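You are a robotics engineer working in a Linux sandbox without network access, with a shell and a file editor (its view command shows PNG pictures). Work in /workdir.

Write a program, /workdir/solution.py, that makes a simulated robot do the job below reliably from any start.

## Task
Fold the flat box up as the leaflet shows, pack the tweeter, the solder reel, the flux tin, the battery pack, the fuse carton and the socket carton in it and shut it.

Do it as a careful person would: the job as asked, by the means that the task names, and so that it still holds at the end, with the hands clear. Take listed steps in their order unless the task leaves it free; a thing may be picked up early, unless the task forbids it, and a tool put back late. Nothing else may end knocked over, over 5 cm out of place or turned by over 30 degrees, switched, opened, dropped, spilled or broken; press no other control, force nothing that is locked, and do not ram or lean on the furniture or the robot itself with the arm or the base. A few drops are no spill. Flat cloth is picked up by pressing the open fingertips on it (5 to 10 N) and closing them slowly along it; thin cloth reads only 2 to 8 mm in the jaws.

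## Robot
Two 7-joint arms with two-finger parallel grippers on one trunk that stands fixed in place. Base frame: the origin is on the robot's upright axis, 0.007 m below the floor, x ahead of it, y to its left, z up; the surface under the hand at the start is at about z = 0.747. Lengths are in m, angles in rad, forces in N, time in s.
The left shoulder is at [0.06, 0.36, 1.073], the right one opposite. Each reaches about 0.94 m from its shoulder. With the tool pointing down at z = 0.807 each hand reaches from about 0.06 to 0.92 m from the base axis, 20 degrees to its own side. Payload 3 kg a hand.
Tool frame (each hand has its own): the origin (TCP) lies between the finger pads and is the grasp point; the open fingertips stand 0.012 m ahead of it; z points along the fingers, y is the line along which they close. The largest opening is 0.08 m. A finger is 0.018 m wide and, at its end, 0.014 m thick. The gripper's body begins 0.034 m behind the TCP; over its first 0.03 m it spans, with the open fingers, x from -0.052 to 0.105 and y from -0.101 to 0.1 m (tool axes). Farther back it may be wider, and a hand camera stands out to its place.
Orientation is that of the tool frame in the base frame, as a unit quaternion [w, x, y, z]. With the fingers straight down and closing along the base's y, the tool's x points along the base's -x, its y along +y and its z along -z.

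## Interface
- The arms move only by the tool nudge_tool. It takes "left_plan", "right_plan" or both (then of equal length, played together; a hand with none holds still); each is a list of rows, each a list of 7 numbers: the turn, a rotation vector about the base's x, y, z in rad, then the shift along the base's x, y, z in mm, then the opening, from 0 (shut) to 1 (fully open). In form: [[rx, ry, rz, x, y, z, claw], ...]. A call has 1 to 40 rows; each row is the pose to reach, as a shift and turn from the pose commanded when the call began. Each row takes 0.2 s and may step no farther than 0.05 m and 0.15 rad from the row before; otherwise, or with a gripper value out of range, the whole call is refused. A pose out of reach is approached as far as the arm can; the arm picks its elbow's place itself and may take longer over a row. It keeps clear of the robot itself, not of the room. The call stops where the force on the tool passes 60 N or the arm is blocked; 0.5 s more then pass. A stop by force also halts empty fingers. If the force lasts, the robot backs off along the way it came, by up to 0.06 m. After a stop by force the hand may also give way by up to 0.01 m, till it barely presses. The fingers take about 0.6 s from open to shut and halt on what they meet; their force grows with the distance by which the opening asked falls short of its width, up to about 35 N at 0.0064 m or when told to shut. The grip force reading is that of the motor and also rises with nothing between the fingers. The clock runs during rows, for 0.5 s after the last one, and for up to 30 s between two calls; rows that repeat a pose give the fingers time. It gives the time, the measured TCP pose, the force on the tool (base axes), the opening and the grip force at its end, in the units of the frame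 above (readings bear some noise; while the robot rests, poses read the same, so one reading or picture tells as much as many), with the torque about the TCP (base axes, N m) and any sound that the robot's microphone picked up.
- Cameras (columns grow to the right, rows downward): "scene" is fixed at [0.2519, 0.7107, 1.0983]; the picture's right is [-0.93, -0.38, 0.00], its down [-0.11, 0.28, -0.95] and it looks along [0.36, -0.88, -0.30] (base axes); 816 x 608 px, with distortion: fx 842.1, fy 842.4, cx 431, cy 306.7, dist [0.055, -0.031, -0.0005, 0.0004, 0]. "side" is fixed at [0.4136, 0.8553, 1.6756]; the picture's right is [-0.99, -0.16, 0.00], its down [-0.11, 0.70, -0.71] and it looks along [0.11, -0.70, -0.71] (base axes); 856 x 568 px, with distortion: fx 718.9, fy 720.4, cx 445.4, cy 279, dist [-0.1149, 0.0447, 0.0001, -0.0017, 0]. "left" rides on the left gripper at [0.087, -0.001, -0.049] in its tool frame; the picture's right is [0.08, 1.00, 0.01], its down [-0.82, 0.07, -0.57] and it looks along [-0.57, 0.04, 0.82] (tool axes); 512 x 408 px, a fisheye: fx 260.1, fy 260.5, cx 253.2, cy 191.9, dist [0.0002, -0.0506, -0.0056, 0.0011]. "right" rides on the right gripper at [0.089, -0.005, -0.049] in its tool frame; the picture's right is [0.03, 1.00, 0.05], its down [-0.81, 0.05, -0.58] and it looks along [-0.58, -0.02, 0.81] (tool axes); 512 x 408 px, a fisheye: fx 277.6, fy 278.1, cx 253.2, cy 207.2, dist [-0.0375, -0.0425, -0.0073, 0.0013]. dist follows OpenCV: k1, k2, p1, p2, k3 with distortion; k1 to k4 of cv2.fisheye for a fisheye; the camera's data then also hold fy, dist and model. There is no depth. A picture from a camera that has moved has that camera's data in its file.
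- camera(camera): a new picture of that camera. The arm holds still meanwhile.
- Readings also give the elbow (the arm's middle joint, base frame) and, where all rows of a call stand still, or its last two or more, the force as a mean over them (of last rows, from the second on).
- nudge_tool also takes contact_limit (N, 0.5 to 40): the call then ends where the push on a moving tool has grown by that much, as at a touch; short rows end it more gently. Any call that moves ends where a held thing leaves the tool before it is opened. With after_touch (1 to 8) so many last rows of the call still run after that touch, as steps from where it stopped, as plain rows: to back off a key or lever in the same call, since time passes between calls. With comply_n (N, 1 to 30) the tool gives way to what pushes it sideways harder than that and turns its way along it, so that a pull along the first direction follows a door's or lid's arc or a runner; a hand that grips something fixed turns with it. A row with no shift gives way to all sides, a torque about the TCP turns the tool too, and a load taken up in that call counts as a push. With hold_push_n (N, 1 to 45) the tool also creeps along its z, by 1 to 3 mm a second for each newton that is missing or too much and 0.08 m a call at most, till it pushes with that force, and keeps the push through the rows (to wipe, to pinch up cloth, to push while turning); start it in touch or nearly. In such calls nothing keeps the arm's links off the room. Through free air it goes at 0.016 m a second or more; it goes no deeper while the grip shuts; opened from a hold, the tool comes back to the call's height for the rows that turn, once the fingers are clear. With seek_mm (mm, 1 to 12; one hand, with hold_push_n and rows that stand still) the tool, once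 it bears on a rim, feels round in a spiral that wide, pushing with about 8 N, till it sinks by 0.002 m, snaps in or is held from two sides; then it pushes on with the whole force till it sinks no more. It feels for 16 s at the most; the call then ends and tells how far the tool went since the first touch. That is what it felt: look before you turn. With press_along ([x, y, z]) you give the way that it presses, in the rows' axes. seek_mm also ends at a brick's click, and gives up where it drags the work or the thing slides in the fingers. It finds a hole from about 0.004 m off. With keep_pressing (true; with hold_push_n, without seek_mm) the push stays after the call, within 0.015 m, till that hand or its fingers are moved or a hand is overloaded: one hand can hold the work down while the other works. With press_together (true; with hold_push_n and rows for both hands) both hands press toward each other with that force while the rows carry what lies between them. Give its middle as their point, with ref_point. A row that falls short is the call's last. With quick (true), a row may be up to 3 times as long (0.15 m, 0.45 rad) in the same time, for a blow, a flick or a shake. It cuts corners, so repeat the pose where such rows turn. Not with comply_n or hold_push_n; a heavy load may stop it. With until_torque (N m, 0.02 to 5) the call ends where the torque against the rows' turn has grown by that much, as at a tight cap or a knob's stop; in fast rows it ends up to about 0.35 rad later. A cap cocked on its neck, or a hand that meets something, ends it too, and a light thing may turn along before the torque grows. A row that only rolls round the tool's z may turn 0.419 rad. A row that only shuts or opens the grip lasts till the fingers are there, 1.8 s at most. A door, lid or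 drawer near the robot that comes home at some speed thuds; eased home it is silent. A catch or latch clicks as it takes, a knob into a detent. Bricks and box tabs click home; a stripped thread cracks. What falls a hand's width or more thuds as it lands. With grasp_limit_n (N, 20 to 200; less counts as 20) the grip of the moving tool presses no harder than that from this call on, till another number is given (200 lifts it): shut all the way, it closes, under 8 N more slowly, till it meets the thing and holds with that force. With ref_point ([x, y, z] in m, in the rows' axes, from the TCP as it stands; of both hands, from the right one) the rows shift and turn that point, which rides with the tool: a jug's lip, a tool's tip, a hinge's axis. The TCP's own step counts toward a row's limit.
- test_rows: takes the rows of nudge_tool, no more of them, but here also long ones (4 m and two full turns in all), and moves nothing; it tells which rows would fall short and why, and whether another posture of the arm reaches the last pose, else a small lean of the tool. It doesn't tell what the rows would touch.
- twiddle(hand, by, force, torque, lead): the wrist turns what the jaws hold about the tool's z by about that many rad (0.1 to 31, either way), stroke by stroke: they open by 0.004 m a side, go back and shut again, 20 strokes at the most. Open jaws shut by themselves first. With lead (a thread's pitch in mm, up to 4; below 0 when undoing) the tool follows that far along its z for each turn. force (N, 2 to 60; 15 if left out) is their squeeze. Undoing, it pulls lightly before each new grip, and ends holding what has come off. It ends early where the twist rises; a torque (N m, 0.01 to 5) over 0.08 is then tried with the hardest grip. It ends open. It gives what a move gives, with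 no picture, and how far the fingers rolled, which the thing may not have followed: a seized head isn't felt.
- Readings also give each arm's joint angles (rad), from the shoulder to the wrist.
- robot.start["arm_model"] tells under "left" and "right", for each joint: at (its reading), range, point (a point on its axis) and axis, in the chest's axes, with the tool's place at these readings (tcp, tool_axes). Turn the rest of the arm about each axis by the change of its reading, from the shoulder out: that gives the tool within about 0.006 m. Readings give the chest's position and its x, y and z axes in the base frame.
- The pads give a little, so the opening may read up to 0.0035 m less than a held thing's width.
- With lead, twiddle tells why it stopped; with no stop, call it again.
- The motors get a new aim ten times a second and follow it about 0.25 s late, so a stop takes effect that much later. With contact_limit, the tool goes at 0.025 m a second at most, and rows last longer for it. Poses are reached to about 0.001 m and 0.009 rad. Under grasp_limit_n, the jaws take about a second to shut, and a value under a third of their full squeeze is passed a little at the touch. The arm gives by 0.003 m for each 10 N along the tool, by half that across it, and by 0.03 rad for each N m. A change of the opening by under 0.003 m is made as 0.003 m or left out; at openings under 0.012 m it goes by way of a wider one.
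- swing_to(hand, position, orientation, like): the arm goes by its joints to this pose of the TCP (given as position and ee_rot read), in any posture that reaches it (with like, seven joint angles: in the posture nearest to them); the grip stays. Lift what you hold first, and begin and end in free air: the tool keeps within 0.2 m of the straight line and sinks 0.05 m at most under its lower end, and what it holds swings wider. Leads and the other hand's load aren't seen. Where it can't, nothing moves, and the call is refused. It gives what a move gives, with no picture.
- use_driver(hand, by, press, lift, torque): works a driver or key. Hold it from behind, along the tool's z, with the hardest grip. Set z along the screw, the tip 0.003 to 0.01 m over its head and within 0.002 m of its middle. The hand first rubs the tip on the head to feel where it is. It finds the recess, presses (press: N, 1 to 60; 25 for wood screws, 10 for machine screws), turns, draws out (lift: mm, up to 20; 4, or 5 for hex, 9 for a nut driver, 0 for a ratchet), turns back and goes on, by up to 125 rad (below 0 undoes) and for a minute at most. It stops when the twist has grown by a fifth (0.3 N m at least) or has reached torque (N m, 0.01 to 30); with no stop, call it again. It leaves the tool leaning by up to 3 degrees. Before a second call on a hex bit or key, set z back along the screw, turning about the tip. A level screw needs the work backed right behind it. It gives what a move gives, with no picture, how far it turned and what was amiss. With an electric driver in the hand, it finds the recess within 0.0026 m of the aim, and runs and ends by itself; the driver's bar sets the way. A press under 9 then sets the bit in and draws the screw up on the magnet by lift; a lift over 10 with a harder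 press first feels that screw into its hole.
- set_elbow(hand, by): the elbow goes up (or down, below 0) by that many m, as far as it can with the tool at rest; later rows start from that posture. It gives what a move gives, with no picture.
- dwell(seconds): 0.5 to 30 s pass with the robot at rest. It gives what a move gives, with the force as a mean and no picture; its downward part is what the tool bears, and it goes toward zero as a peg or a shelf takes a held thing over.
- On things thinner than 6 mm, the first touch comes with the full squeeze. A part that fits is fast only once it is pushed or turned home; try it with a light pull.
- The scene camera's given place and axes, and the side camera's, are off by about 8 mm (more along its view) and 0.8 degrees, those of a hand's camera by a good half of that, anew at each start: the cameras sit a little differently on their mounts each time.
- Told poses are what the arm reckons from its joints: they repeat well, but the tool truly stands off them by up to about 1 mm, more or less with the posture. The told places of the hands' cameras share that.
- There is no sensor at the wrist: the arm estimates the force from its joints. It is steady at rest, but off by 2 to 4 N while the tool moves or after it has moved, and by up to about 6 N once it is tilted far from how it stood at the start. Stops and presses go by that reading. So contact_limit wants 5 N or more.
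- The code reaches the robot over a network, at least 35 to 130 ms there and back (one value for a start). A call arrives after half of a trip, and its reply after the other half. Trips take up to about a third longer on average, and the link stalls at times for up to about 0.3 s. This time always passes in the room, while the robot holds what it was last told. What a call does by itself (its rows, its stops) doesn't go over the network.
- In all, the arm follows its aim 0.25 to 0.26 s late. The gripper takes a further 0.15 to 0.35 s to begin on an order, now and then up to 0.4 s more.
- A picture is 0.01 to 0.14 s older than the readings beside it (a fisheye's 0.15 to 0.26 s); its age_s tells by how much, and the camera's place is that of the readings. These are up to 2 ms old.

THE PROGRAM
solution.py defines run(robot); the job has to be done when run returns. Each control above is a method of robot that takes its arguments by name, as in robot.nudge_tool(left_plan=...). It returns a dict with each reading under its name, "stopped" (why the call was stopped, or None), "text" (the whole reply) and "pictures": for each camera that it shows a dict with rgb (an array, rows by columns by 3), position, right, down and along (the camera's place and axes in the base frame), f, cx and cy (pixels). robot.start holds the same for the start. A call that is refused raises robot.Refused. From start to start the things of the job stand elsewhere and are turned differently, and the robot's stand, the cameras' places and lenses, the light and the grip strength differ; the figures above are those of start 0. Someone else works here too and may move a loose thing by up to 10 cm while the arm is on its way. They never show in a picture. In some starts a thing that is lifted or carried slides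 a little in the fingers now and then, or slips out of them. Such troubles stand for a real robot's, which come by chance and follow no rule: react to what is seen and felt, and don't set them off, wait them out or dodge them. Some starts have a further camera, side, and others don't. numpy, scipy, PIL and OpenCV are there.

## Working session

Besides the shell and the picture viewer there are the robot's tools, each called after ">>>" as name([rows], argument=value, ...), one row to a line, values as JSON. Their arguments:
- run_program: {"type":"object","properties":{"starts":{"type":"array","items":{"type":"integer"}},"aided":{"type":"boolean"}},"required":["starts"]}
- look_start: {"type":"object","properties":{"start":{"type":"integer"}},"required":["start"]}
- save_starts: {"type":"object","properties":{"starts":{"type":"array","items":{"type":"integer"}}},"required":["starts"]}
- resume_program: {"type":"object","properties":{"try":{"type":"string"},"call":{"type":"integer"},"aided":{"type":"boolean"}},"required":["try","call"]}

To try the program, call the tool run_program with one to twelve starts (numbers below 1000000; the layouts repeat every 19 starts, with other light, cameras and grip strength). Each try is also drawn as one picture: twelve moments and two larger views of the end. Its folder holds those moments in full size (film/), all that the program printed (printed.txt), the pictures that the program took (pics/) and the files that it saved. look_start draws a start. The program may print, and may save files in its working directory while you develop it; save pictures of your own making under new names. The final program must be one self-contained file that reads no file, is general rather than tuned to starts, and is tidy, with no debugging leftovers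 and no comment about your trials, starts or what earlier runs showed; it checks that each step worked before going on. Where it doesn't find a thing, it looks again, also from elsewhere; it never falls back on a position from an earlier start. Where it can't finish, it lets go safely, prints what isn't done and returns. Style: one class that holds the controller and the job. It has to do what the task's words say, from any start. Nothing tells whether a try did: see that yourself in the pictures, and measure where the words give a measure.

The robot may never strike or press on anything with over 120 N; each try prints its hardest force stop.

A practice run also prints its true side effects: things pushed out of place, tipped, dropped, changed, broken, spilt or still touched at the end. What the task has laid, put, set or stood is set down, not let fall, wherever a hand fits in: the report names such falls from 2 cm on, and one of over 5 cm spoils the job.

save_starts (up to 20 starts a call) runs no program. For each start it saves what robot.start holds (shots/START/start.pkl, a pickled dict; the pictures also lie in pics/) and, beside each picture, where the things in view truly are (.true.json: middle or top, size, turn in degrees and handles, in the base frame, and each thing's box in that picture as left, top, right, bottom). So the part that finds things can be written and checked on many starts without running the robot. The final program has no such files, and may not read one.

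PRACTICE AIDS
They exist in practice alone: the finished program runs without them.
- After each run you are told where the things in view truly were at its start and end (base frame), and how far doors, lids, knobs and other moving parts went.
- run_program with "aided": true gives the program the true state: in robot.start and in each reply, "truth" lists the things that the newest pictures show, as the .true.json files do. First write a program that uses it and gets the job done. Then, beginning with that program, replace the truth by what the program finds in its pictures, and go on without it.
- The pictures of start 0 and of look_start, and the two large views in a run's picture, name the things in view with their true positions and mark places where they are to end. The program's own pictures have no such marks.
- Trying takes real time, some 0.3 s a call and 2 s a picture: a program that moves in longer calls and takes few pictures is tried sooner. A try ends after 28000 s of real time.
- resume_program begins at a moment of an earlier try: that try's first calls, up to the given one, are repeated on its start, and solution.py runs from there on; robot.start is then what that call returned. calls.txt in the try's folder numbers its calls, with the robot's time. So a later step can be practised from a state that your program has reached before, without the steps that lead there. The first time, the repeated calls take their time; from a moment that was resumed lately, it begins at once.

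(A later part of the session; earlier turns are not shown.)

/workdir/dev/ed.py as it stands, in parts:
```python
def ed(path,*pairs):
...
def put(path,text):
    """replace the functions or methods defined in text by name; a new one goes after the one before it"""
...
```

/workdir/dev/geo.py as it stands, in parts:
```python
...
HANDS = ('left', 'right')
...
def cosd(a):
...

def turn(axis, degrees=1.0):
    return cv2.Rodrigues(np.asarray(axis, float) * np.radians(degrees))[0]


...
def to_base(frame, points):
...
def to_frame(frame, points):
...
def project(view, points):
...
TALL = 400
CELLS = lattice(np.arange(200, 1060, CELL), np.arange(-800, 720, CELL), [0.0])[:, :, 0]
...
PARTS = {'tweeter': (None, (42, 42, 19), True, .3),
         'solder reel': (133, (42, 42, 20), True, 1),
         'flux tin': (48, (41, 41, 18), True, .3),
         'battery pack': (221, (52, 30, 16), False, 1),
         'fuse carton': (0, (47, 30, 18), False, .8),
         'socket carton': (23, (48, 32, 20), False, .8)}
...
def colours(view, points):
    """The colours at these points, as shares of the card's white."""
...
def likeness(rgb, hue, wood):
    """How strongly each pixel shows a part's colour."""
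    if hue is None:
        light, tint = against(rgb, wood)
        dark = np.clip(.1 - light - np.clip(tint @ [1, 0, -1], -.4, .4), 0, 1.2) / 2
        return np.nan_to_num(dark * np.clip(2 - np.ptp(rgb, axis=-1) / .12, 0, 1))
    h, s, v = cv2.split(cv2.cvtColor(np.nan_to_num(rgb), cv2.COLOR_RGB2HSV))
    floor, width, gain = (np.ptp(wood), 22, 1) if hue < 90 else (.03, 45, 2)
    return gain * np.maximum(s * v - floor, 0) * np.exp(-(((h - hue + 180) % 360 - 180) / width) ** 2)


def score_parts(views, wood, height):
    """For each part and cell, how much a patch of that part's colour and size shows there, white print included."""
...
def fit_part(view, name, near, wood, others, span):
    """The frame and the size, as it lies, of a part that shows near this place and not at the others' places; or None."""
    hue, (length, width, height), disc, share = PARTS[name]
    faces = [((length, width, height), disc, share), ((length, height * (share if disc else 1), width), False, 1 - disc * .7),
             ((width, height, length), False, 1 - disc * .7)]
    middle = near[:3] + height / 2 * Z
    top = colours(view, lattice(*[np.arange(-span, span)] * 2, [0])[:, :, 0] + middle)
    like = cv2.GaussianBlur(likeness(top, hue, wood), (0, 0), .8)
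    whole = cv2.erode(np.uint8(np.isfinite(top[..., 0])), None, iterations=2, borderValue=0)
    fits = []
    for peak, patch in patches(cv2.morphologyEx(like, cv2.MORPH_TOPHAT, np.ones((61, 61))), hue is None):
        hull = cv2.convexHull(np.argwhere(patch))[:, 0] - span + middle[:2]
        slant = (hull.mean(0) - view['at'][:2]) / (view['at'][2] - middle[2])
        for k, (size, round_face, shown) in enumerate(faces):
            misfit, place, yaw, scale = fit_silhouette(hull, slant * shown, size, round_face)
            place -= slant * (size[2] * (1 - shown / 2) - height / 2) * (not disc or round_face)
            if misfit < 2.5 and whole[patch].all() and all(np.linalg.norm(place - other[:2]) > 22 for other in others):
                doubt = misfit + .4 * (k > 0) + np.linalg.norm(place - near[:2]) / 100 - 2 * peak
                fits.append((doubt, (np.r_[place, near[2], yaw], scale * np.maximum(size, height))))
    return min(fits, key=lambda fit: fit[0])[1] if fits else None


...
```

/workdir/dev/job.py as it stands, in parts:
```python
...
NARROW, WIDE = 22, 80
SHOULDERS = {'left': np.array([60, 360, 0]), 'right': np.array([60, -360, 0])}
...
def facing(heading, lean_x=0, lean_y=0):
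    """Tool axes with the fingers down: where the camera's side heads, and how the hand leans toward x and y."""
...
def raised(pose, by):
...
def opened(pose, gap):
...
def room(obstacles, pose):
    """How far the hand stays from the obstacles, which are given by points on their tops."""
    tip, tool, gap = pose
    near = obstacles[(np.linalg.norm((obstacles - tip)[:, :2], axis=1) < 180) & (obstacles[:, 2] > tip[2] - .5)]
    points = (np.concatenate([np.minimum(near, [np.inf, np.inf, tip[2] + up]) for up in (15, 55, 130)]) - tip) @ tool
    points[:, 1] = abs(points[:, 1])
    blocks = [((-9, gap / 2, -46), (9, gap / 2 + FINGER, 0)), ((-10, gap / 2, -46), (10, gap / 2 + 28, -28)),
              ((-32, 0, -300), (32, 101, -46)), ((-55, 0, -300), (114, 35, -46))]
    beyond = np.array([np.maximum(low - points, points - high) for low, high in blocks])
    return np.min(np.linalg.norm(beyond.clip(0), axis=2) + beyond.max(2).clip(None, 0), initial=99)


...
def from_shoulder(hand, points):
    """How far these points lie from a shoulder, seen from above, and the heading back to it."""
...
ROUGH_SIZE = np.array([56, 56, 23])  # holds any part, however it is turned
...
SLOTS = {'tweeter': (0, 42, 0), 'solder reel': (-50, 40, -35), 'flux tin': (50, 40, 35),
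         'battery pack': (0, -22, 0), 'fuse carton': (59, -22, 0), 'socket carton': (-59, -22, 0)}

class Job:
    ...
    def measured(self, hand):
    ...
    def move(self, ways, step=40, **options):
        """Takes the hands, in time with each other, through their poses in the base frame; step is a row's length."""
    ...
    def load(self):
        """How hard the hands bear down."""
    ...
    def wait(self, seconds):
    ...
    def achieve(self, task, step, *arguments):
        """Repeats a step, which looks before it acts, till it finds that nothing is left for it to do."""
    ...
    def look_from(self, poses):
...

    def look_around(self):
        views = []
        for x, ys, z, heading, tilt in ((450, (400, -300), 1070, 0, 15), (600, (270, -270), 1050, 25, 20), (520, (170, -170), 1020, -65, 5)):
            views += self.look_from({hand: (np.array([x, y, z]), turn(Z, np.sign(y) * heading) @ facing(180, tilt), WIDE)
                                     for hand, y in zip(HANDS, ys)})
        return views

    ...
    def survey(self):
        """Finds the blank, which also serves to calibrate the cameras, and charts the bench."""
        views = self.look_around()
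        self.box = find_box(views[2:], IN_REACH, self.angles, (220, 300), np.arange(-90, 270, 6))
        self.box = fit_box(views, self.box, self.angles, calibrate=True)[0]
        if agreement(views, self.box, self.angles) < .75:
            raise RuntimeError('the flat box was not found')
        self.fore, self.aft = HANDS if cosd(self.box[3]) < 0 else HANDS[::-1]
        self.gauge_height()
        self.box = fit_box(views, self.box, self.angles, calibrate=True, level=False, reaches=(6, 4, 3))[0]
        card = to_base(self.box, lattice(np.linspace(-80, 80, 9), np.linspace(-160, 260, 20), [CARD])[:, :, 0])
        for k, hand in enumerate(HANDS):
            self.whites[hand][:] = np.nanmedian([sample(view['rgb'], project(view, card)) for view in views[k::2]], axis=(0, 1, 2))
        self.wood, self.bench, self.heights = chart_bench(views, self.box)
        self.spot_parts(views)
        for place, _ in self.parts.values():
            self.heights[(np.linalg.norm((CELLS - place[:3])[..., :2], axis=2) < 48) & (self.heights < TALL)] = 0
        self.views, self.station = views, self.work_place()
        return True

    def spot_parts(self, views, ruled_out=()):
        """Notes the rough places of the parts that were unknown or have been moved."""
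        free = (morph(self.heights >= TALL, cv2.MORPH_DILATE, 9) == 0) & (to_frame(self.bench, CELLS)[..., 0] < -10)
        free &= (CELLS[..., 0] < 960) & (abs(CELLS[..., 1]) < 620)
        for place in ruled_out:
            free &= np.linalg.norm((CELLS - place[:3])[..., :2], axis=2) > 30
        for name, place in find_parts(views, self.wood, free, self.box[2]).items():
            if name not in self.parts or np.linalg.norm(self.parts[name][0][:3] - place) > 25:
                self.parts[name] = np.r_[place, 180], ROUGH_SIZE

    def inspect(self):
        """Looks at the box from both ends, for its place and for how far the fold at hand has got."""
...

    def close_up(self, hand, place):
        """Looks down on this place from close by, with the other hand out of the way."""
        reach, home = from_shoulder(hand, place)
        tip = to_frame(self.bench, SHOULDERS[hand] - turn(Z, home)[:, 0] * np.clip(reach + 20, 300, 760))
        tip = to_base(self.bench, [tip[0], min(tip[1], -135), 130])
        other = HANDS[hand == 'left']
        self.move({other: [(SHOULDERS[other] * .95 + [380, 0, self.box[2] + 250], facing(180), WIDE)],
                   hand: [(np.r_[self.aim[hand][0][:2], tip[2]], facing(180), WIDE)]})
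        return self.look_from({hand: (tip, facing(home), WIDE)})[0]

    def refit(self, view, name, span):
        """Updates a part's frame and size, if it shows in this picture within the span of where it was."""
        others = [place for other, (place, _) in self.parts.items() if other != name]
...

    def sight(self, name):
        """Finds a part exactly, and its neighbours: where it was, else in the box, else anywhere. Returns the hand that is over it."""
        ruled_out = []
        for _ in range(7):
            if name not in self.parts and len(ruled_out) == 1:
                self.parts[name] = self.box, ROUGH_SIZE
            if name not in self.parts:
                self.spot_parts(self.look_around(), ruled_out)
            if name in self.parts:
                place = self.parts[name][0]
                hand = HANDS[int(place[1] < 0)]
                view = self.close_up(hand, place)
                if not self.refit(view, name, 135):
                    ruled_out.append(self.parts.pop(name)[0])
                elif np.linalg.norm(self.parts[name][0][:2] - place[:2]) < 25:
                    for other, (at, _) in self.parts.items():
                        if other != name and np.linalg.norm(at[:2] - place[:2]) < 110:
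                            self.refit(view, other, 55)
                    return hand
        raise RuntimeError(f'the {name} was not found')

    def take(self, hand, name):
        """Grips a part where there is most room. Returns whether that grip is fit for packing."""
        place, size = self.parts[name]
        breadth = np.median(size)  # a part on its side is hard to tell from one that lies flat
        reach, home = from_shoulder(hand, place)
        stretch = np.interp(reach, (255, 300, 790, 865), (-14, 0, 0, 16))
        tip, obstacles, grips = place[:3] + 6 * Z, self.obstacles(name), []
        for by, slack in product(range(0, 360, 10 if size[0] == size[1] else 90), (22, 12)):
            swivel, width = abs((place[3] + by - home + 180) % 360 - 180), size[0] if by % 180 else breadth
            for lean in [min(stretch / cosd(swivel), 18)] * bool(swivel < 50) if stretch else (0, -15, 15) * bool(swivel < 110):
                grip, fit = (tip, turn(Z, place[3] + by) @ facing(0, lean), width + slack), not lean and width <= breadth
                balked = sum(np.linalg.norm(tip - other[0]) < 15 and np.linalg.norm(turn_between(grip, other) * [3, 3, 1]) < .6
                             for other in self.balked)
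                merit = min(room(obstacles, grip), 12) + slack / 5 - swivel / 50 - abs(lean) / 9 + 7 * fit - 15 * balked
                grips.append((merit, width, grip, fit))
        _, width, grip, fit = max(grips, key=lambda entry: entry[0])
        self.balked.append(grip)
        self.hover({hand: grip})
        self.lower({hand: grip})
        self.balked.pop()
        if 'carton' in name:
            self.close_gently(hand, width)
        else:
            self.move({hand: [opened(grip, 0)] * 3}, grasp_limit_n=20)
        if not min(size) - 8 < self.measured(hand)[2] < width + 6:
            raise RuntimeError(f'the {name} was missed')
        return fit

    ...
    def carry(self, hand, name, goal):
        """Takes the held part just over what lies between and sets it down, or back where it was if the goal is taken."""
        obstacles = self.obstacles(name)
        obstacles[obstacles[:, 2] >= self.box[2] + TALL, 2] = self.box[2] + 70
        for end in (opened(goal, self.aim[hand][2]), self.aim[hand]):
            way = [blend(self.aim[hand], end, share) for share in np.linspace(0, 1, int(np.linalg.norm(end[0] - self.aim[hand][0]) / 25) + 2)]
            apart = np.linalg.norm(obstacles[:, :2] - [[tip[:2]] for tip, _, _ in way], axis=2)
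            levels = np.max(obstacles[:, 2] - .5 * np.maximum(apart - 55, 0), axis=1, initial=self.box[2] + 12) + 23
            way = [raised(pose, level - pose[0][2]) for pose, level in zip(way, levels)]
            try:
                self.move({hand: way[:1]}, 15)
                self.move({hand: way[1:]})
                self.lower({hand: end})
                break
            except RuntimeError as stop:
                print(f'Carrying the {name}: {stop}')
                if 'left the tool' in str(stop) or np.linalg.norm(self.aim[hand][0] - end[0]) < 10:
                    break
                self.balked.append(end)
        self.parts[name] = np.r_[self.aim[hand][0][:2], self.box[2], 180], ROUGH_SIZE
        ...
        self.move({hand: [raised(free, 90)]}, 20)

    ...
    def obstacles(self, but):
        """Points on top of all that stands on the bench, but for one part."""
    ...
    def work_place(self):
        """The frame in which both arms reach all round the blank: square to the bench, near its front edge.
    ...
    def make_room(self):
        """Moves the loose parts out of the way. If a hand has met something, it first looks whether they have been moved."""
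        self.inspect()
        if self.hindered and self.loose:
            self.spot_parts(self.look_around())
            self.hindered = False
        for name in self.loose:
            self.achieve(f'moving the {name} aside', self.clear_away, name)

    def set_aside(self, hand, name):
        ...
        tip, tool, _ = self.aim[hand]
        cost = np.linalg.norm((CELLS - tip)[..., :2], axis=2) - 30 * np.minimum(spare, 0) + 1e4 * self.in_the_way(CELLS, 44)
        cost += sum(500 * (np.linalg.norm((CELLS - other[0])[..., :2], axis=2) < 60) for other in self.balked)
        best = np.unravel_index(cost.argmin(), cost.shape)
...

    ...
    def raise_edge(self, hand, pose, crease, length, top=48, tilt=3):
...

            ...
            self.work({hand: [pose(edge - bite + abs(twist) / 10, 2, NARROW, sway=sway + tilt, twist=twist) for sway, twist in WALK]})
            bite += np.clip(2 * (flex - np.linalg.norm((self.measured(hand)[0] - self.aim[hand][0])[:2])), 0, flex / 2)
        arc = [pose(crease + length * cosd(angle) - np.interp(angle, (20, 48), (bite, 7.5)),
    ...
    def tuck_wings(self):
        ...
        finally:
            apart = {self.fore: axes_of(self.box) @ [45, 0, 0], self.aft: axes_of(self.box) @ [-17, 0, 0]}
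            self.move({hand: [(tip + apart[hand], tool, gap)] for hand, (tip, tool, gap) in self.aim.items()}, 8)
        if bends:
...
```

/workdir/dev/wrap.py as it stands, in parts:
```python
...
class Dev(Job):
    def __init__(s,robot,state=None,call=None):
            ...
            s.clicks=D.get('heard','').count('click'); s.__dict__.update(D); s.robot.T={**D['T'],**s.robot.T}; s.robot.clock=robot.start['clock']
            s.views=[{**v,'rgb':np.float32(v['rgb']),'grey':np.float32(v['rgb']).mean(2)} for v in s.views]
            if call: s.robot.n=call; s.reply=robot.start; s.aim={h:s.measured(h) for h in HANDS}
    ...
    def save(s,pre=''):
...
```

View /workdir/dev/a.png

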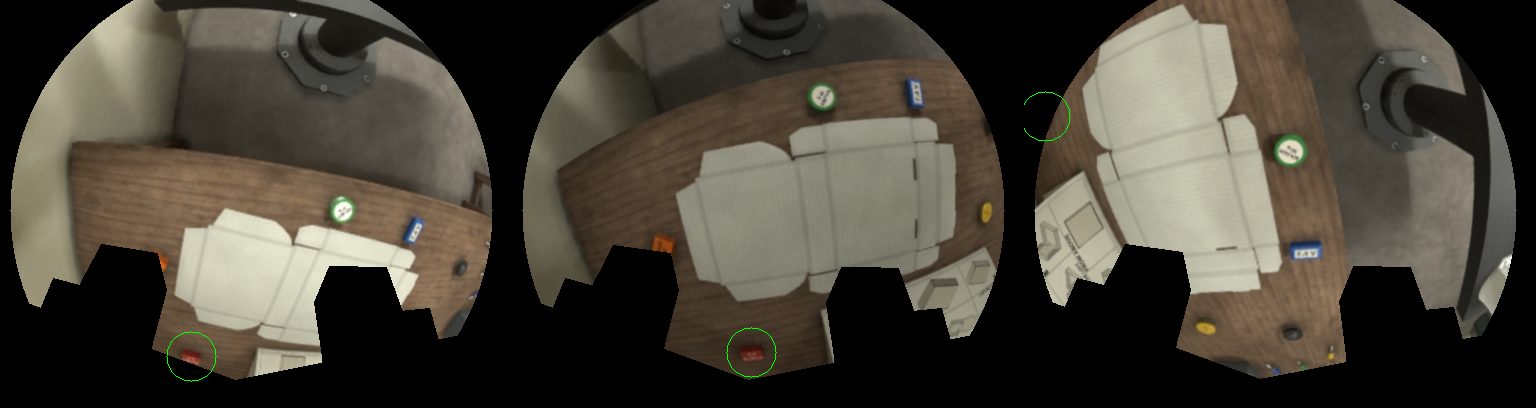

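```bash
cd /workdir/dev; python - <<'EOF'
from ed import *
ed('geo.py','np.clip(tint @ [1, 0, -1], -.4, .4)','np.maximum(tint @ [1, 0, -1], -.4)')
ed('job.py','def look_around(self):','def look_around(self, ahead=0):','(np.array([x, y, z]), turn(Z, np.sign(y) * heading)','(np.array([x + ahead, y, z]), turn(Z, np.sign(y) * heading)',
'''        for _ in range(7):
            if name not in self.parts and''','''        for k in range(7):
            if name not in self.parts and''','self.look_around(), ruled_out','self.look_around(k % 3 * 60), ruled_out',
'(255, 300, 790, 865), (-14, 0, 0, 16)','(255, 300, 790, 830, 862), (-14, 0, 0, 11, 24)',
'''            for lean in [min(stretch / cosd(swivel), 18)] * bool(swivel < 50) if stretch else (0, -15, 15) * bool(swivel < 110):
                grip, fit = (tip, turn(Z, place[3] + by) @ facing(0, lean), width + slack), not lean and width <= breadth
''','''            for lean in [stretch / cosd(swivel)] * bool(swivel < 50) if stretch else (0, -15, 15) * bool(swivel < 110):
                heading, short = turn(Z, place[3] + by), np.interp(lean, (24, 28), (0, 11))
                grip, fit = (tip + short * heading[:, 0], heading @ facing(0, min(lean, 24)), width + slack), not lean and width <= breadth
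''')
put('job.py','''
    def close_up(self, hand, place):
        """Looks down on this place from close by, with the other hand out of the way."""
        def over(point):
            reach, home = from_shoulder(hand, point)
            x, y, _ = to_frame(self.bench, SHOULDERS[hand] - turn(Z, home)[:, 0] * np.clip(reach + 20, 300, 785))
            return to_base(self.bench, [x, min(y, -135), 130]), facing(home), WIDE

        other = HANDS[hand == 'left']
        self.move({other: [(SHOULDERS[other] * .95 + [380, 0, self.box[2] + 250], facing(180), WIDE)], hand: [over(self.aim[hand][0])]})
        return self.look_from({hand: over(place)})[0]
''')
EOF
cat ../runs/113_start31/printed.txt | cut -c1-200; grep -v " #[0-6] " ../runs/113_start31/rep.txt | cut -c1-170; cat cg.py; python cg.py 113
```

```text
[ 327.  -680.   739.3  180. ] [439.   30.  739.3 180. ]
Setback in locking the front wall: stopped in row 3 (left hand): the force on the tool passed its limit at 62 N (the readings are from after the stop); the commanded pose is now the measured one
Setback in packing the tweeter: the tweeter was not found
Setback in packing the tweeter: the tweeter was not found
  ! 333 fold_front ['stopped in row 3 (left hand): the held thing left the tool; the commanded pose is now the ']
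  ! 341 press_tabs ['heard: click, click']
  ! 346 press_tabs ['stopped in row 6 (left hand): the held thing left the tool; the commanded pose is now the ']
  ! 352 press_tabs ['stopped in row 3 (left hand): the force on the tool passed its limit at 62 N (the readings']
367 697s #7 0.00 b[1. 0. 2.] y-0 in=88/89 to=91/89 fr=89/89 fe+=90/89 fe-=90/89 s-=90/89 s+=90/89
389 735s #8 0.00 b[-0. 2. 2.] y-0 be+=92/90
410 771s #9 0.00 b[0. 2. 2.] y-0 be-=92/90
435 821s #10 0.92 b[1. 2. 2.] y-0 li=9/9 ba=35/36
451 854s #11 0.94 b[1. 2. 2.] y-0 li=3/4 ba=2/2
476 905s #12 0.92 b[1. 2. 2.] y-0 w+=53/53
  ! 539 close_gently ['heard: crack']
657 1344s #13 0.88 b[1. 2. 2.] y0 w-=54/55 ba=5/2
685 1410s #14 0.92 b[1. 0. 2.] y0 fl=95/89
1146 2262s #15 0.00 b[1. 1. 2.] y0 
1165 2297s #16 0.89 b[2. 1. 2.] y0 in=92/89 to=88/89
1210 2402s #17 0.00 b[1. 1. 2.] y0 w-=88/83 li=90/88 w+=88/83 ba=90/89
import sys,glob,re,itertools
for d in sorted(glob.glob(f'/workdir/runs/{sys.argv[1]}*')):
    L=[l.split() for l in open(d+'/log.txt')]
    print(d.split('/')[-1],[(g[0][0],len(g)//3) for k,g in((k,list(g)) for k,g in itertools.groupby(L,lambda l:l[2].startswith('close_gently'))) if k])
113_start23 [('113', 21), ('184', 24), ('723', 13), ('770', 16), ('848', 18), ('909', 28), ('1000', 38)]
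113_start25 [('110', 9), ('655', 10), ('705', 14), ('761', 17)]
113_start27 [('105', 36)]
113_start31 [('90', 12), ('142', 14), ('483', 41), ('978', 10), ('1028', 35)]
113_start32 [('73', 15), ('599', 20), ('677', 32), ('789', 37), ('912', 24), ('993', 29), ('1112', 13)]
113_start33 [('84', 18), ('605', 14), ('671', 17)]
113_start34 [('97', 22), ('634', 19), ('698', 16), ('767', 22)]
113_start35 [('567', 14), ('622', 13), ('688', 13)]
113_start36 [('65', 16), ('667', 17), ('726', 17), ('807', 22), ('885', 20)]
113_start37 [('50', 18), ('615', 12), ('674', 19)]
```

```bash
cd /workdir/dev; ./F 113_start31 340 354 | cut -c1-110;  ./F 113_start31 477 612 | awk '{printf "%s ", $1; for(i=2;i<=NF;i++) if($i ~ /^g[0-9]/) printf "%s; ", $i}' | cut -c1-1500; echo;  ./F 113_start31 533 545 | cut -c1-90; python - <<'EOF'
from wrap import *; import glob
for f in sorted(glob.glob('../runs/113_start31/*.pkl'),key=lambda f:int(f.split('/')[-1].strip('c.pkl'))):
    D=pickle.load(open(f,'rb'))
    for nm in ('socket carton','tweeter'):
      t=D['T'].get(nm); p=D['parts'].get(nm)
      s=(str(t and (t['centre'],t['yaw'],t.get('size'))),str(p and (p[0].round(),p[1])))
      if s!=globals().get(nm): print(f.split('/')[-1],nm[:4],*[x.replace('array','') for x in s])
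      globals()[nm]=s
EOF
```

```text
340 p782 l[-1 -78 10] f[5 -2 19] g9 b[-2 1 2] y-1
341 p782 l[-1 -77 8] f[6 -3 28] g9 b[-3 1 2] y-1 in=100 to=81
342 p782 l[-2 -77 7] f[7 -4 33] g9 b[-3 1 2] y-1
343 p782 l[-2 -77 7] f[9 -5 38] g9 b[-3 1 2] y-1
344 p782 l[-2 -77 7] f[11 -7 42] g9 b[-3 1 2] y-1 in=96 to=85
345 p778 l[0 -78 10] f[-1 0 -1] g13 b[-1 1 2] in=94
346 p779 l[0 -77 9] f[-1 0 0] g9 b[-1 1 2]
347 p779 l[0 -78 9] f[-1 -1 0] g9 b[0 0 2]
348 p782 l[-1 -78 9] f[2 -4 16] g9 b[0 0 2]
349 p782 l[-1 -78 9] f[7 -6 30] g9 b[-1 0 2]
350 p782 l[-1 -78 9] f[9 -6 38] g9 b[-1 0 2]
351 p782 l[-1 -78 9] f[11 -6 44] g9 b[-1 0 2]
352 p783 l[-1 -77 6] f[2 0 5] g19 b[-2 1 2] in=87 to=92
353 rise:265 l[-1 -77 110] f[0 -1 -1] g29 r[0 200 110] f[1 0 0] b[-2 1 2]
477 480 g55; 483 g41; 484 485 g36; 486 g39; 487 488 g35; 489 g39; 490 491 g35; 492 g39; 493 494 g35; 495 g39; 496 497 g35; 498 g38; 499 500 g34; 501 g38; 502 503 g34; 504 g38; 505 506 g34; 507 g38; 508 509 g34; 510 g39; 511 512 g34; 513 g37; 514 515 g33; 516 g37; 517 518 g33; 519 g37; 520 521 g33; 522 g37; 523 524 g32; 525 g37; 526 527 g33; 528 g37; 529 530 g33; 531 g36; 532 533 g32; 534 g36; 535 536 g32; 537 g37; 538 539 g31; 540 g36; 541 542 g31; 543 g35; 544 545 g31; 546 g35; 547 548 g30; 549 g34; 550 551 g30; 552 g35; 553 554 g29; 555 g33; 556 557 g29; 558 g33; 559 560 g29; 561 g33; 562 563 g29; 564 g32; 565 566 g28; 567 g32; 568 569 g28; 570 g32; 571 572 g28; 573 g33; 574 575 g28; 576 g32; 577 578 g27; 579 g31; 580 581 g27; 582 g31; 583 584 g26; 585 g30; 586 587 g26; 588 g30; 589 590 g26; 591 g30; 592 593 g26; 594 g30; 595 596 g25; 597 g29; 598 599 g25; 600 g29; 601 602 g25; 603 g29; 604 605 g25; 606 g25; 607 g25; 610 g37; 611 g37; 612 

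533 close_gently:471 l[123 -214 8] f[0 -1 -1] g32 b[1 2 2]
534 close_gently:467 l[123 -213 6] f[-1 -1 0] g36 b[1 2 2]
535 close_gently:468 b[1 2 2]
536 close_gently:471 l[123 -214 9] f[-1 -2 -1] g32 b[1 2 2]
537 close_gently:467 l[123 -213 6] f[-1 -1 0] g37 b[1 2 2]
538 close_gently:468 b[1 2 2]
539 close_gently:471 l[123 -214 9] f[-1 -1 0] g31 b[1 2 2]
540 close_gently:467 l[123 -213 5] f[-1 -1 0] g36 b[1 2 2]
541 close_gently:468 b[1 2 2]
542 close_gently:471 l[123 -214 8] f[-1 -1 -1] g31 b[1 2 2]
543 close_gently:467 l[123 -213 6] f[1 -1 0] g35 b[1 2 2]
544 close_gently:468 b[1 2 2]
545 close_gently:471 l[123 -213 9] f[0 -1 0] g31 b[1 2 2]
45.pkl sock ([0.501, 0.164, 0.749], -160.0, [0.048, 0.032, 0.02]) (([500., 160., 739., 180.]), ([56, 56, 23]))
45.pkl twee ([0.691, -0.343, 0.75], 4.0, [0.042, 0.042, 0.022]) (([720., 528., 739., 180.]), ([56, 56, 23]))
c194.pkl sock ([0.377, 0.257, 0.749], 162.0, [0.048, 0.032, 0.02]) (([380., 256., 739., 180.]), ([56, 56, 23]))
199.pkl sock ([0.377, 0.257, 0.749], 162.0, [0.048, 0.032, 0.02]) (([379., 258., 739., 162.]), ([48.9, 32.6, 20.4]))
c614.pkl sock ([0.374, 0.272, 0.749], 164.0, [0.048, 0.032, 0.02]) (([376., 272., 739., 180.]), ([56, 56, 23]))
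617.pkl sock ([0.374, 0.272, 0.749], 164.0, [0.048, 0.032, 0.02]) (([376., 274., 739., 164.]), ([44.5, 29.7, 18.5]))
c704.pkl twee ([0.691, -0.343, 0.75], 4.0, [0.042, 0.042, 0.022]) (([654., 511., 739.,  90.]), ([39.2, 39.2, 17.7]))
c708.pkl twee ([0.691, -0.343, 0.75], 4.0, [0.042, 0.042, 0.022]) (([442.,  35., 739., 180.]), ([56, 56, 23]))
c729.pkl twee ([0.691, -0.343, 0.75], 4.0, [0.042, 0.042, 0.022]) (([720., 528., 739., 180.]), ([56, 56, 23]))
c732.pkl twee ([0.691, -0.343, 0.75], 4.0, [0.042, 0.042, 0.022]) (([654., 511., 739.,  90.]), ([37.5, 37.5, 17. ]))
c749.pkl twee ([0.691, -0.343, 0.75], 4.0, [0.042, 0.042, 0.022]) (([720., 528., 739., 180.]), ([56, 56, 23]))
c753.pkl twee ([0.691, -0.343, 0.75], 4.0, [0.042, 0.042, 0.022]) (([654., 512., 739.,  90.]), ([37. , 37. , 16.7]))
c770.pkl twee ([0.691, -0.343, 0.75], 4.0, [0.042, 0.042, 0.022]) (([720., 528., 739., 180.]), ([56, 56, 23]))
c774.pkl twee ([0.691, -0.343, 0.75], 4.0, [0.042, 0.042, 0.022]) (([654., 511., 739.,  90.]), ([40.7, 40.7, 18.4]))
c778.pkl twee ([0.691, -0.343, 0.75], 4.0, [0.042, 0.042, 0.022]) (([442.,  35., 739., 180.]), ([56, 56, 23]))
c799.pkl twee ([0.691, -0.343, 0.75], 4.0, [0.042, 0.042, 0.022]) (([720., 528., 739., 180.]), ([56, 56, 23]))
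c803.pkl twee ([0.691, -0.343, 0.75], 4.0, [0.042, 0.042, 0.022]) (([654., 512., 739.,  90.]), ([37.4, 37.4, 16.9]))
c820.pkl twee ([0.691, -0.343, 0.75], 4.0, [0.042, 0.042, 0.022]) (([720., 528., 739., 180.]), ([56, 56, 23]))
c824.pkl twee ([0.691, -0.343, 0.75], 4.0, [0.042, 0.042, 0.022]) (([654., 511., 739.,  90.]), ([38.5, 38.5, 17.4]))
c841.pkl twee ([0.691, -0.343, 0.75], 4.0, [0.042, 0.042, 0.022]) (([720., 528., 739., 180.]), ([56, 56, 23]))
c844.pkl twee ([0.691, -0.343, 0.75], 4.0, [0.042, 0.042, 0.022]) (([654., 512., 739.,  90.]), ([37.5, 37.5, 17. ]))
c849.pkl twee ([0.691, -0.343, 0.75], 4.0, [0.042, 0.042, 0.022]) (([442.,  35., 739., 180.]), ([56, 56, 23]))
c870.pkl twee ([0.691, -0.343, 0.75], 4.0, [0.042, 0.042, 0.022]) (([720., 528., 739., 180.]), ([56, 56, 23]))
c886.pkl twee ([0.691, -0.343, 0.75], 4.0, [0.042, 0.042, 0.022]) (([ 692., -344.,  739.,  180.]), ([56, 56, 23]))
c899.pkl twee ([0.441, -0.007, 0.753], 4.0, [0.042, 0.042, 0.022]) (([442.,  -7., 739., 180.]), ([56, 56, 23]))
902.pkl twee ([0.441, -0.007, 0.753], 4.0, [0.042, 0.042, 0.022]) (([442.,  -5., 739.,  90.]), ([40.6, 40.6, 18.4]))
922.pkl twee ([0.441, -0.007, 0.753], 4.0, [0.042, 0.042, 0.022]) (([441.,  -5., 739.,  90.]), ([40.7, 40.7, 18.4]))
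c939.pkl sock ([0.374, 0.272, 0.749], 164.0, [0.048, 0.032, 0.02]) (([374., 273., 739., 164.]), ([49.5, 20.6, 33. ]))
943.pkl twee ([0.441, -0.007, 0.753], 4.0, [0.042, 0.042, 0.022]) (([443.,  -5., 739.,  90.]), ([40.6, 40.6, 18.4]))
970.pkl twee ([0.441, -0.007, 0.753], 4.0, [0.042, 0.042, 0.022]) (([443.,  -7., 739.,  90.]), ([40.3, 40.3, 18.2]))
1021.pkl twee ([0.441, -0.007, 0.753], 4.0, [0.042, 0.042, 0.022]) (([444.,  -7., 739.,  90.]), ([40.6, 40.6, 18.4]))
c1143.pkl sock ([0.5, 0.057, 0.752], 180.0, [0.048, 0.032, 0.02]) (([501.,  57., 739., 180.]), ([56, 56, 23]))
c1146.pkl sock ([0.5, 0.057, 0.752], 180.0, [0.048, 0.032, 0.02]) (([503.,  57., 739., 180.]), ([43.8, 29.2, 18.3]))
c1146.pkl twee ([0.441, -0.007, 0.753], 4.0, [0.042, 0.042, 0.022]) (([442.,  -7., 739.,  90.]), ([39.3, 39.3, 17.8]))
1146.pkl sock ([0.5, 0.057, 0.752], 180.0, [0.048, 0.032, 0.02]) (([506.,  58., 739., 180.]), ([43.8, 29.2, 18.2]))
1146.pkl twee ([0.441, -0.007, 0.753], 4.0, [0.042, 0.042, 0.022]) (([444.,  -7., 739.,  90.]), ([38.9, 38.9, 17.6]))
1165.pkl sock ([0.587, 0.052, 0.752], 180.0, [0.048, 0.032, 0.02]) (([506.,  58., 739., 180.]), ([43.8, 29.2, 18.2]))
1165.pkl twee ([0.529, -0.012, 0.753], 4.0, [0.042, 0.042, 0.022]) (([444.,  -7., 739.,  90.]), ([38.9, 38.9, 17.6]))
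1207.pkl sock ([0.587, 0.045, 0.752], -172.0, [0.048, 0.032, 0.02]) (([506.,  58., 739., 180.]), ([43.8, 29.2, 18.2]))
1207.pkl twee ([0.536, -0.028, 0.753], 13.0, [0.042, 0.042, 0.022]) (([444.,  -7., 739.,  90.]), ([38.9, 38.9, 17.6]))
```

```bash
cd /workdir/dev; grep -h "press_tabs.*limit at" ../runs/{09[2-9],1[01]?}*/rep.txt | sed 's/.*limit at//' | cut -c1-6 | tr '\n' ' '; ls -d ../runs/{09[2-9],1[01]?}* | wc -l; grep -l "crack" ../runs/{09[2-9],1[01]?}*/rep.txt; for r in 092 096 103 104 106 113; do python cg.py $r; done | grep -o "('" | wc -l; cat cv.py; python - <<'EOF'
from wrap import *
ims=[]
for n in (701,704,732,886):
  try: D=pickle.load(open(f'../runs/113_start31/c{n}.pkl','rb'))
  except: D=pickle.load(open(f'../runs/113_start31/c729.pkl','rb'))
  v=D['views'][0]; im=np.uint8(np.clip(np.nan_to_num(np.float32(v['rgb']))*(255 if np.nanmax(v['rgb'])<2 else 1),0,255))[...,::-1].copy()
  for P in ([720,528,750],[654,511,750]):
    p=project(v,np.array([P]))[0]
    if np.isfinite(p).all(): cv2.circle(im,tuple(np.int32(p)),6,(0,255,0),1)
  ims.append(im)
cv2.imwrite('a.png',np.hstack([ims[0],ims[1],ims[3]]))
EOF
```

```text
 62 N  58
../runs/113_start31/rep.txt
123
# cv.py word run/N ... : close-ups at or just after call N
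import sys,pickle,numpy as np,cv2,os
ims=[]
for a in sys.argv[2:]:
    r,n=a.split('/'); n=int(n)
    while not os.path.exists(f'/workdir/runs/{r}/c{n}.pkl'): n+=1
    D=pickle.load(open(f'/workdir/runs/{r}/c{n}.pkl','rb'))
    I=np.float32(D['views'][0]['rgb']); ims.append(np.uint8(np.clip(I*(255 if I.max()<2 else 1),0,255))[...,::-1]); w=sys.argv[1]
    print(r,n,{k[:4]:(np.round(p[0]).tolist(),np.round(p[1]).tolist()) for k,p in D['parts'].items() if w in k},[(k[:4],t['centre'],t['yaw'],t['tilt']) for k,t in D['T'].items() if w in k and k in D['parts']])
n=min(len(ims),3)
while len(ims)%n: ims.append(ims[0]*0)
cv2.imwrite('a.png',np.vstack([np.hstack(ims[i:i+n]) for i in range(0,len(ims),n)]))
```

View /workdir/dev/a.png

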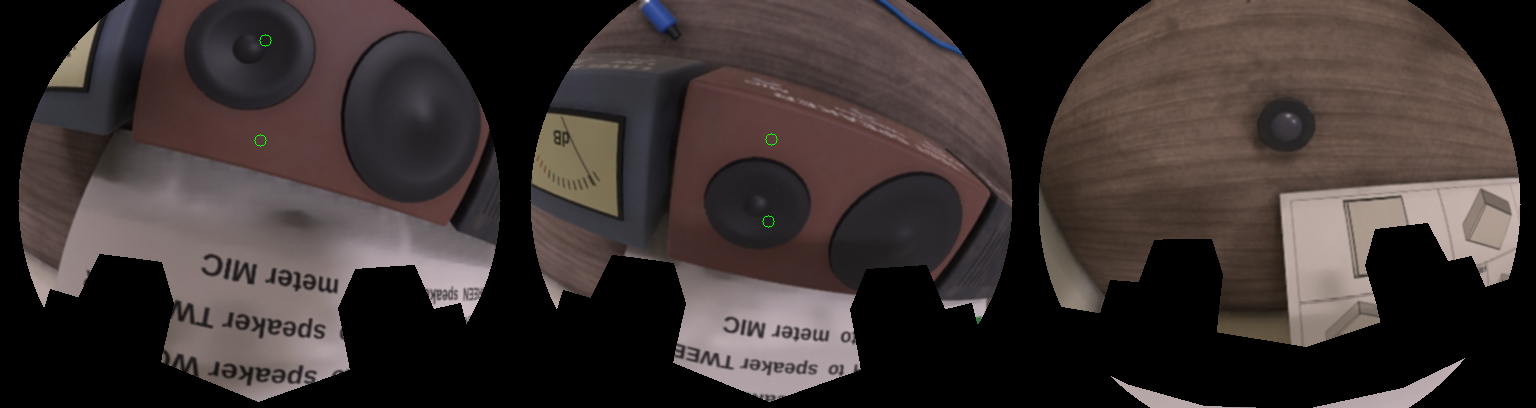

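```bash
cd /workdir/dev; sed -n 391,431p geo.py; python - <<'EOF'
from wrap import *
D=pickle.load(open('../runs/113_start31/45.pkl','rb')); V=[{**v,'rgb':np.float32(v['rgb'])} for v in D['views']]
T=pickle.load(open('../runs/113_start31/1207.pkl','rb'))['T']
print([(k,t['centre'],t.get('size')) for k,t in T.items() if not k.startswith('flat') and k not in PARTS and 'plug' not in k])
z=D['box'][2]; tops=np.array([colours(v,CELLS+[0,0,z]) for v in V]); med=np.nanmedian(tops,0)
im=np.uint8(np.clip(np.nan_to_num(med)*255,0,255))[...,::-1]; h=D['heights']; im2=im.copy(); im2[h>0]=im2[h>0]//2+np.uint8([0,100,0]); im2[h>=TALL]=im[h>=TALL]//2+np.uint8([120,0,0])
S=score_parts(V,D['wood'],z)[0]; im3=np.uint8(np.clip(S*600,0,255))[...,None].repeat(3,2)
for P in ([720,528],[691,-343]):
    i,j=np.unravel_index(np.linalg.norm(CELLS[...,:2]-P,axis=2).argmin(),CELLS.shape[:2]); print(P,S[i,j],[round(float(score_parts([v],D['wood'],z)[0][i,j]),2) for v in V])
cv2.imwrite('a.png',cv2.resize(np.vstack([x[::-1,::-1] for x in (im,im2,im3)]),None,fx=1.8,fy=1.8))
EOF
```

```text
def smooth_wood(top, where):
    """The colour that bare wood would have in each cell of this picture."""
    x, y, _ = np.moveaxis(CELLS / 1000, -1, 0)
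    where = where & np.isfinite(top[..., 0])
    x, y = np.clip(x, x[where].min(), x[where].max()), np.clip(y, y[where].min(), y[where].max())
    terms, logs = np.stack([x ** 0, x, y, x * x, x * y, y * y], -1), np.log(top + .02)
    fit = np.median(logs[where], axis=0)
    for _ in range(4):
        error = np.linalg.norm(logs - fit, axis=2)
        near = where & (error <= np.percentile(error[where], 75))
        fit = terms @ np.linalg.lstsq(terms[near], logs[near], rcond=None)[0]
    return np.exp(fit) - .02


def chart_bench(views, frame):
    """The wood's colour, the bench's frame at its front right corner, and how high things may stand on each cell."""
    blank = np.zeros(CELLS.shape[:2], np.uint8)
    marks = (to_base(frame, folded({})[0]) - CELLS[0, 0])[:, 1::-1] / CELL
    for name in PANELS:
        cv2.fillPoly(blank, [np.int32(np.round(marks[OWNER == name]))], 1)
    blank = morph(blank, cv2.MORPH_DILATE, 7) > 0
    tops = [np.where(blank[..., None], np.nan, colours(view, CELLS + [0, 0, frame[2]])) for view in views]

    front, heading = find_rim(tops, 255 * X, 0, np.arange(0, frame[0] - 310, 4), np.arange(-14, 15), 500)
    deep = turn(Z, heading)[:, 0]
    end, _ = find_rim(tops, front + 220 * deep, heading + 90, np.arange(-780, -430, 4), [0], 200)
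    bench = np.array([*(end - 220 * deep)[:2], frame[2], heading + 180])
    ahead, beyond, _ = np.moveaxis(to_frame(bench, CELLS), -1, 0)

    open_bench = (ahead < -8) & (beyond < -8) & ~blank
    wood = np.nanmedian(np.array(tops)[:, open_bench & (ahead > -380)], axis=(0, 1))
    even = [top / smooth_wood(top, open_bench & (ahead > -400)) * wood for top in tops]
    top = np.ma.median(np.ma.masked_invalid(even), axis=0).filled(np.nan)
    taken = open_bench & (unlike(top, wood) > 1)
    distance, nearest = ndimage.distance_transform_edt(np.isnan(top[..., 0]) & open_bench, return_indices=True)
    suspect = taken[tuple(nearest)] & (distance < 10)
    bulky = morph(morph(suspect, cv2.MORPH_CLOSE, 3), cv2.MORPH_OPEN, 19)
    bulky = morph(morph(bulky, cv2.MORPH_DILATE, 11) * suspect, cv2.MORPH_CLOSE, 15)
    heights = np.where((bulky > 0) | (beyond > 0), TALL, 16 * ndimage.binary_opening(taken, np.ones((2, 2))))
    return wood, bench, heights
[('leaflet', [0.842, -0.133, 0.872], [0.42, 0.193, 0.265]), ('wiring chart', [0.832, 0.646, 0.883], [0.454, 0.192, 0.287])]
[720, 528] 0.426855 [0.43, 0.0, 0.0, 0.0, 0.0, 0.0]
[691, -343] 0.31965354 [0.0, 0.33, 0.0, 0.33, 0.18, 0.3]
```

View /workdir/dev/a.png

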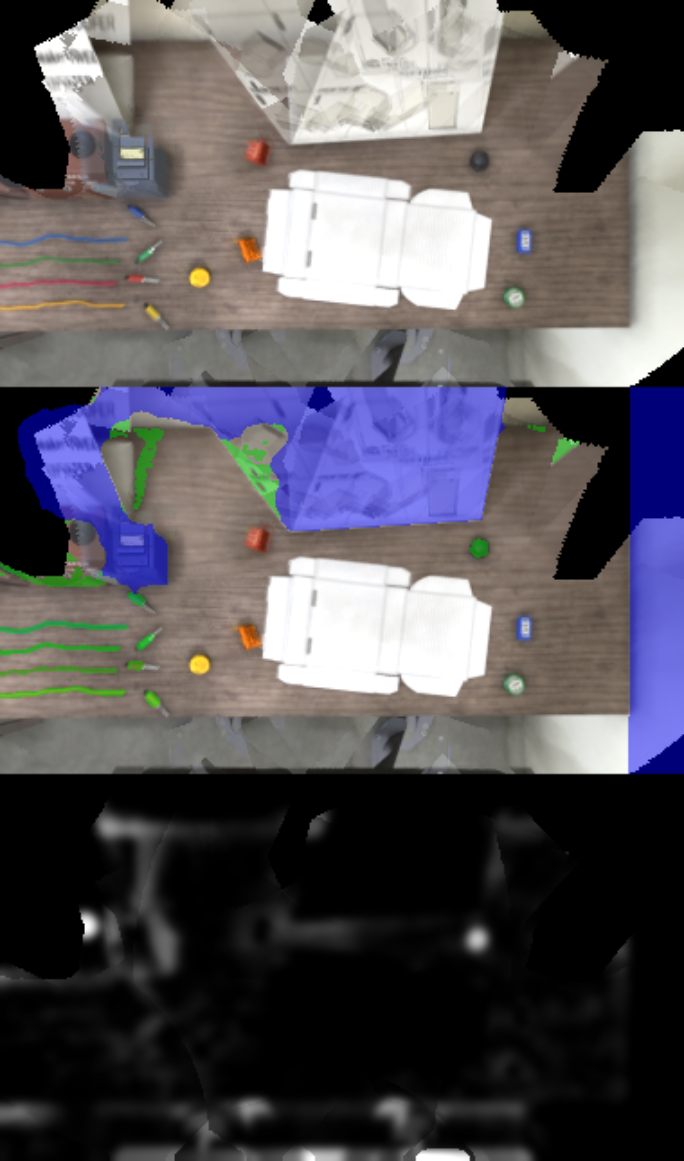

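```bash
cd /workdir/dev; python - <<'EOF'
from ed import *
ed('job.py','''        for place, _ in self.parts.values():
            self.heights[(np.linalg.norm((CELLS - place[:3])[..., :2], axis=2) < 48) & (self.heights < TALL)] = 0
        self.views, self.station = views, self.work_place()
''','''        self.sight_all()
        self.station = self.work_place()
''','''"""Notes the rough places of the parts that were unknown or have been moved."""''','''"""Notes the rough places of the parts that are not known exactly."""''',
'''or np.linalg.norm(self.parts[name][0][:3] - place) > 25:''','''or self.parts[name][1] is ROUGH_SIZE:''',
'''        self.inspect()
        if self.hindered and self.loose:
            self.spot_parts(self.look_around())
            self.hindered = False
''','''        self.inspect()
        if self.hindered:
            self.sight_all()
''','''"""Finds the blank, which also serves to calibrate the cameras, and charts the bench."""''','''"""Finds the blank, which also serves to calibrate the cameras, charts the bench and finds the parts."""''')
put('job.py','''
    def sight(self, name):
        """Finds a part exactly, and its neighbours: where it was, else in the box, else anywhere. Returns the hand that is over it.

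        Two views have to agree on its place, which they do not for a likeness of it that stands higher.
        """
        tried, guesses = [], [self.box]
        for k in range(10):
            if name not in self.parts and guesses:
                self.parts[name] = guesses.pop(), ROUGH_SIZE
            if name not in self.parts:
                self.spot_parts(self.look_around(k % 3 * 60), tried)
            if name not in self.parts:
                continue
            place, size = self.parts[name]
            hand = HANDS[int(place[1] < 0)]
            view = self.close_up(hand, place)
            tried.append(place)
            if not self.refit(view, name, 135):
                del self.parts[name]
                continue
            self.heights[(apart(CELLS, place) < 48) & (self.heights < TALL)] = 0
            if apart(self.parts[name][0], place) < (25 if size is ROUGH_SIZE else 10):
                for other, (at, _) in self.parts.items():
                    if other != name and apart(at, place) < 110:
                        self.refit(view, other, 55)
                return hand
        raise RuntimeError(f'the {name} was not found')

    def sight_all(self):
        for name in self.loose:
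            self.achieve(f'finding the {name}', self.sight, name)
        self.hindered = False
''')
ed('geo.py','''def turn(axis,''','''def apart(a, b):
    """The distance between places, seen from above."""
    return np.linalg.norm(a[..., :2] - b[..., :2], axis=-1)


def turn(axis,''')
ed('job.py','np.linalg.norm((CELLS - place[:3])[..., :2], axis=2) > 30','apart(CELLS, place) > 30',
'np.linalg.norm((CELLS - tip)[..., :2], axis=2)','apart(CELLS, tip)','np.linalg.norm((CELLS - other[0])[..., :2], axis=2)','apart(CELLS, other[0])',
'np.linalg.norm((obstacles - tip)[:, :2], axis=1)','apart(obstacles, tip)',
'''            apart = np.linalg.norm(obstacles[:, :2] - [[tip[:2]] for tip, _, _ in way], axis=2)
''','''            distances = apart(obstacles, np.array([[tip] for tip, _, _ in way]))
''','np.maximum(apart - 55, 0)','np.maximum(distances - 55, 0)',
'np.linalg.norm((self.measured(hand)[0] - self.aim[hand][0])[:2])','apart(self.measured(hand)[0], self.aim[hand][0])',
'            apart = {self.fore','            away = {self.fore','tip + apart[hand]','tip + away[hand]')
ed('geo.py','np.linalg.norm(place - other[:2]) > 22','apart(place, other) > 22','np.linalg.norm(place - near[:2])','apart(place, near)')
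ed('wrap.py',"            s.views=[{**v","            s.parts={k:(p,ROUGH_SIZE if z[0]==56 else z) for k,(p,z) in s.parts.items()}\n            s.views=[{**v")
EOF
grep -n "apart" geo.py job.py | cut -c1-110 | wc -l; ls ../runs/113_start31/c47*.pkl
cat > ../solution.py <<'EOF'
import sys; sys.path.insert(0,'/workdir/dev')
from wrap import *
def run(robot):
    s=Dev(robot,'113_start31/476',480); hand='left'; rec=[]
    base=s.aim[hand]
    for rep in range(9):
        pose,widest=(raised(base,40),34) if rep==0 else (base,34.)
        for it in range(60):
            with suppress(RuntimeError):
                s.move({hand: [opened(raised(pose, 1.5), widest + 11), opened(pose, widest + 4)] * 10}, grasp_limit_n=200)
            g0=s.measured(hand)[2]; s.wait(.7); g1=gap=s.measured(hand)[2]; f1=s.reply[hand+'_gripper_force']
            gap -= np.floor(gap - widest + .75)
            s.move({hand: [opened(pose, gap)] * 3 + [opened(raised(pose, 3), gap)] * 2})
            force = s.reply[hand + '_gripper_force']; g2=s.measured(hand)[2]; cr='crack' in s.reply['text']
            s.wait(.5); rec.append((rep,widest,g0,g1,f1,gap,g2,force,s.measured(hand)[2],s.reply[hand+'_gripper_force'],cr))
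            if force>.75 or cr: break
            if rep: widest=min(widest,gap+force/2)
        if cr: break
    np.save('rec.npy',rec)
EOF
```

```text
13
../runs/113_start31/c479.pkl
```

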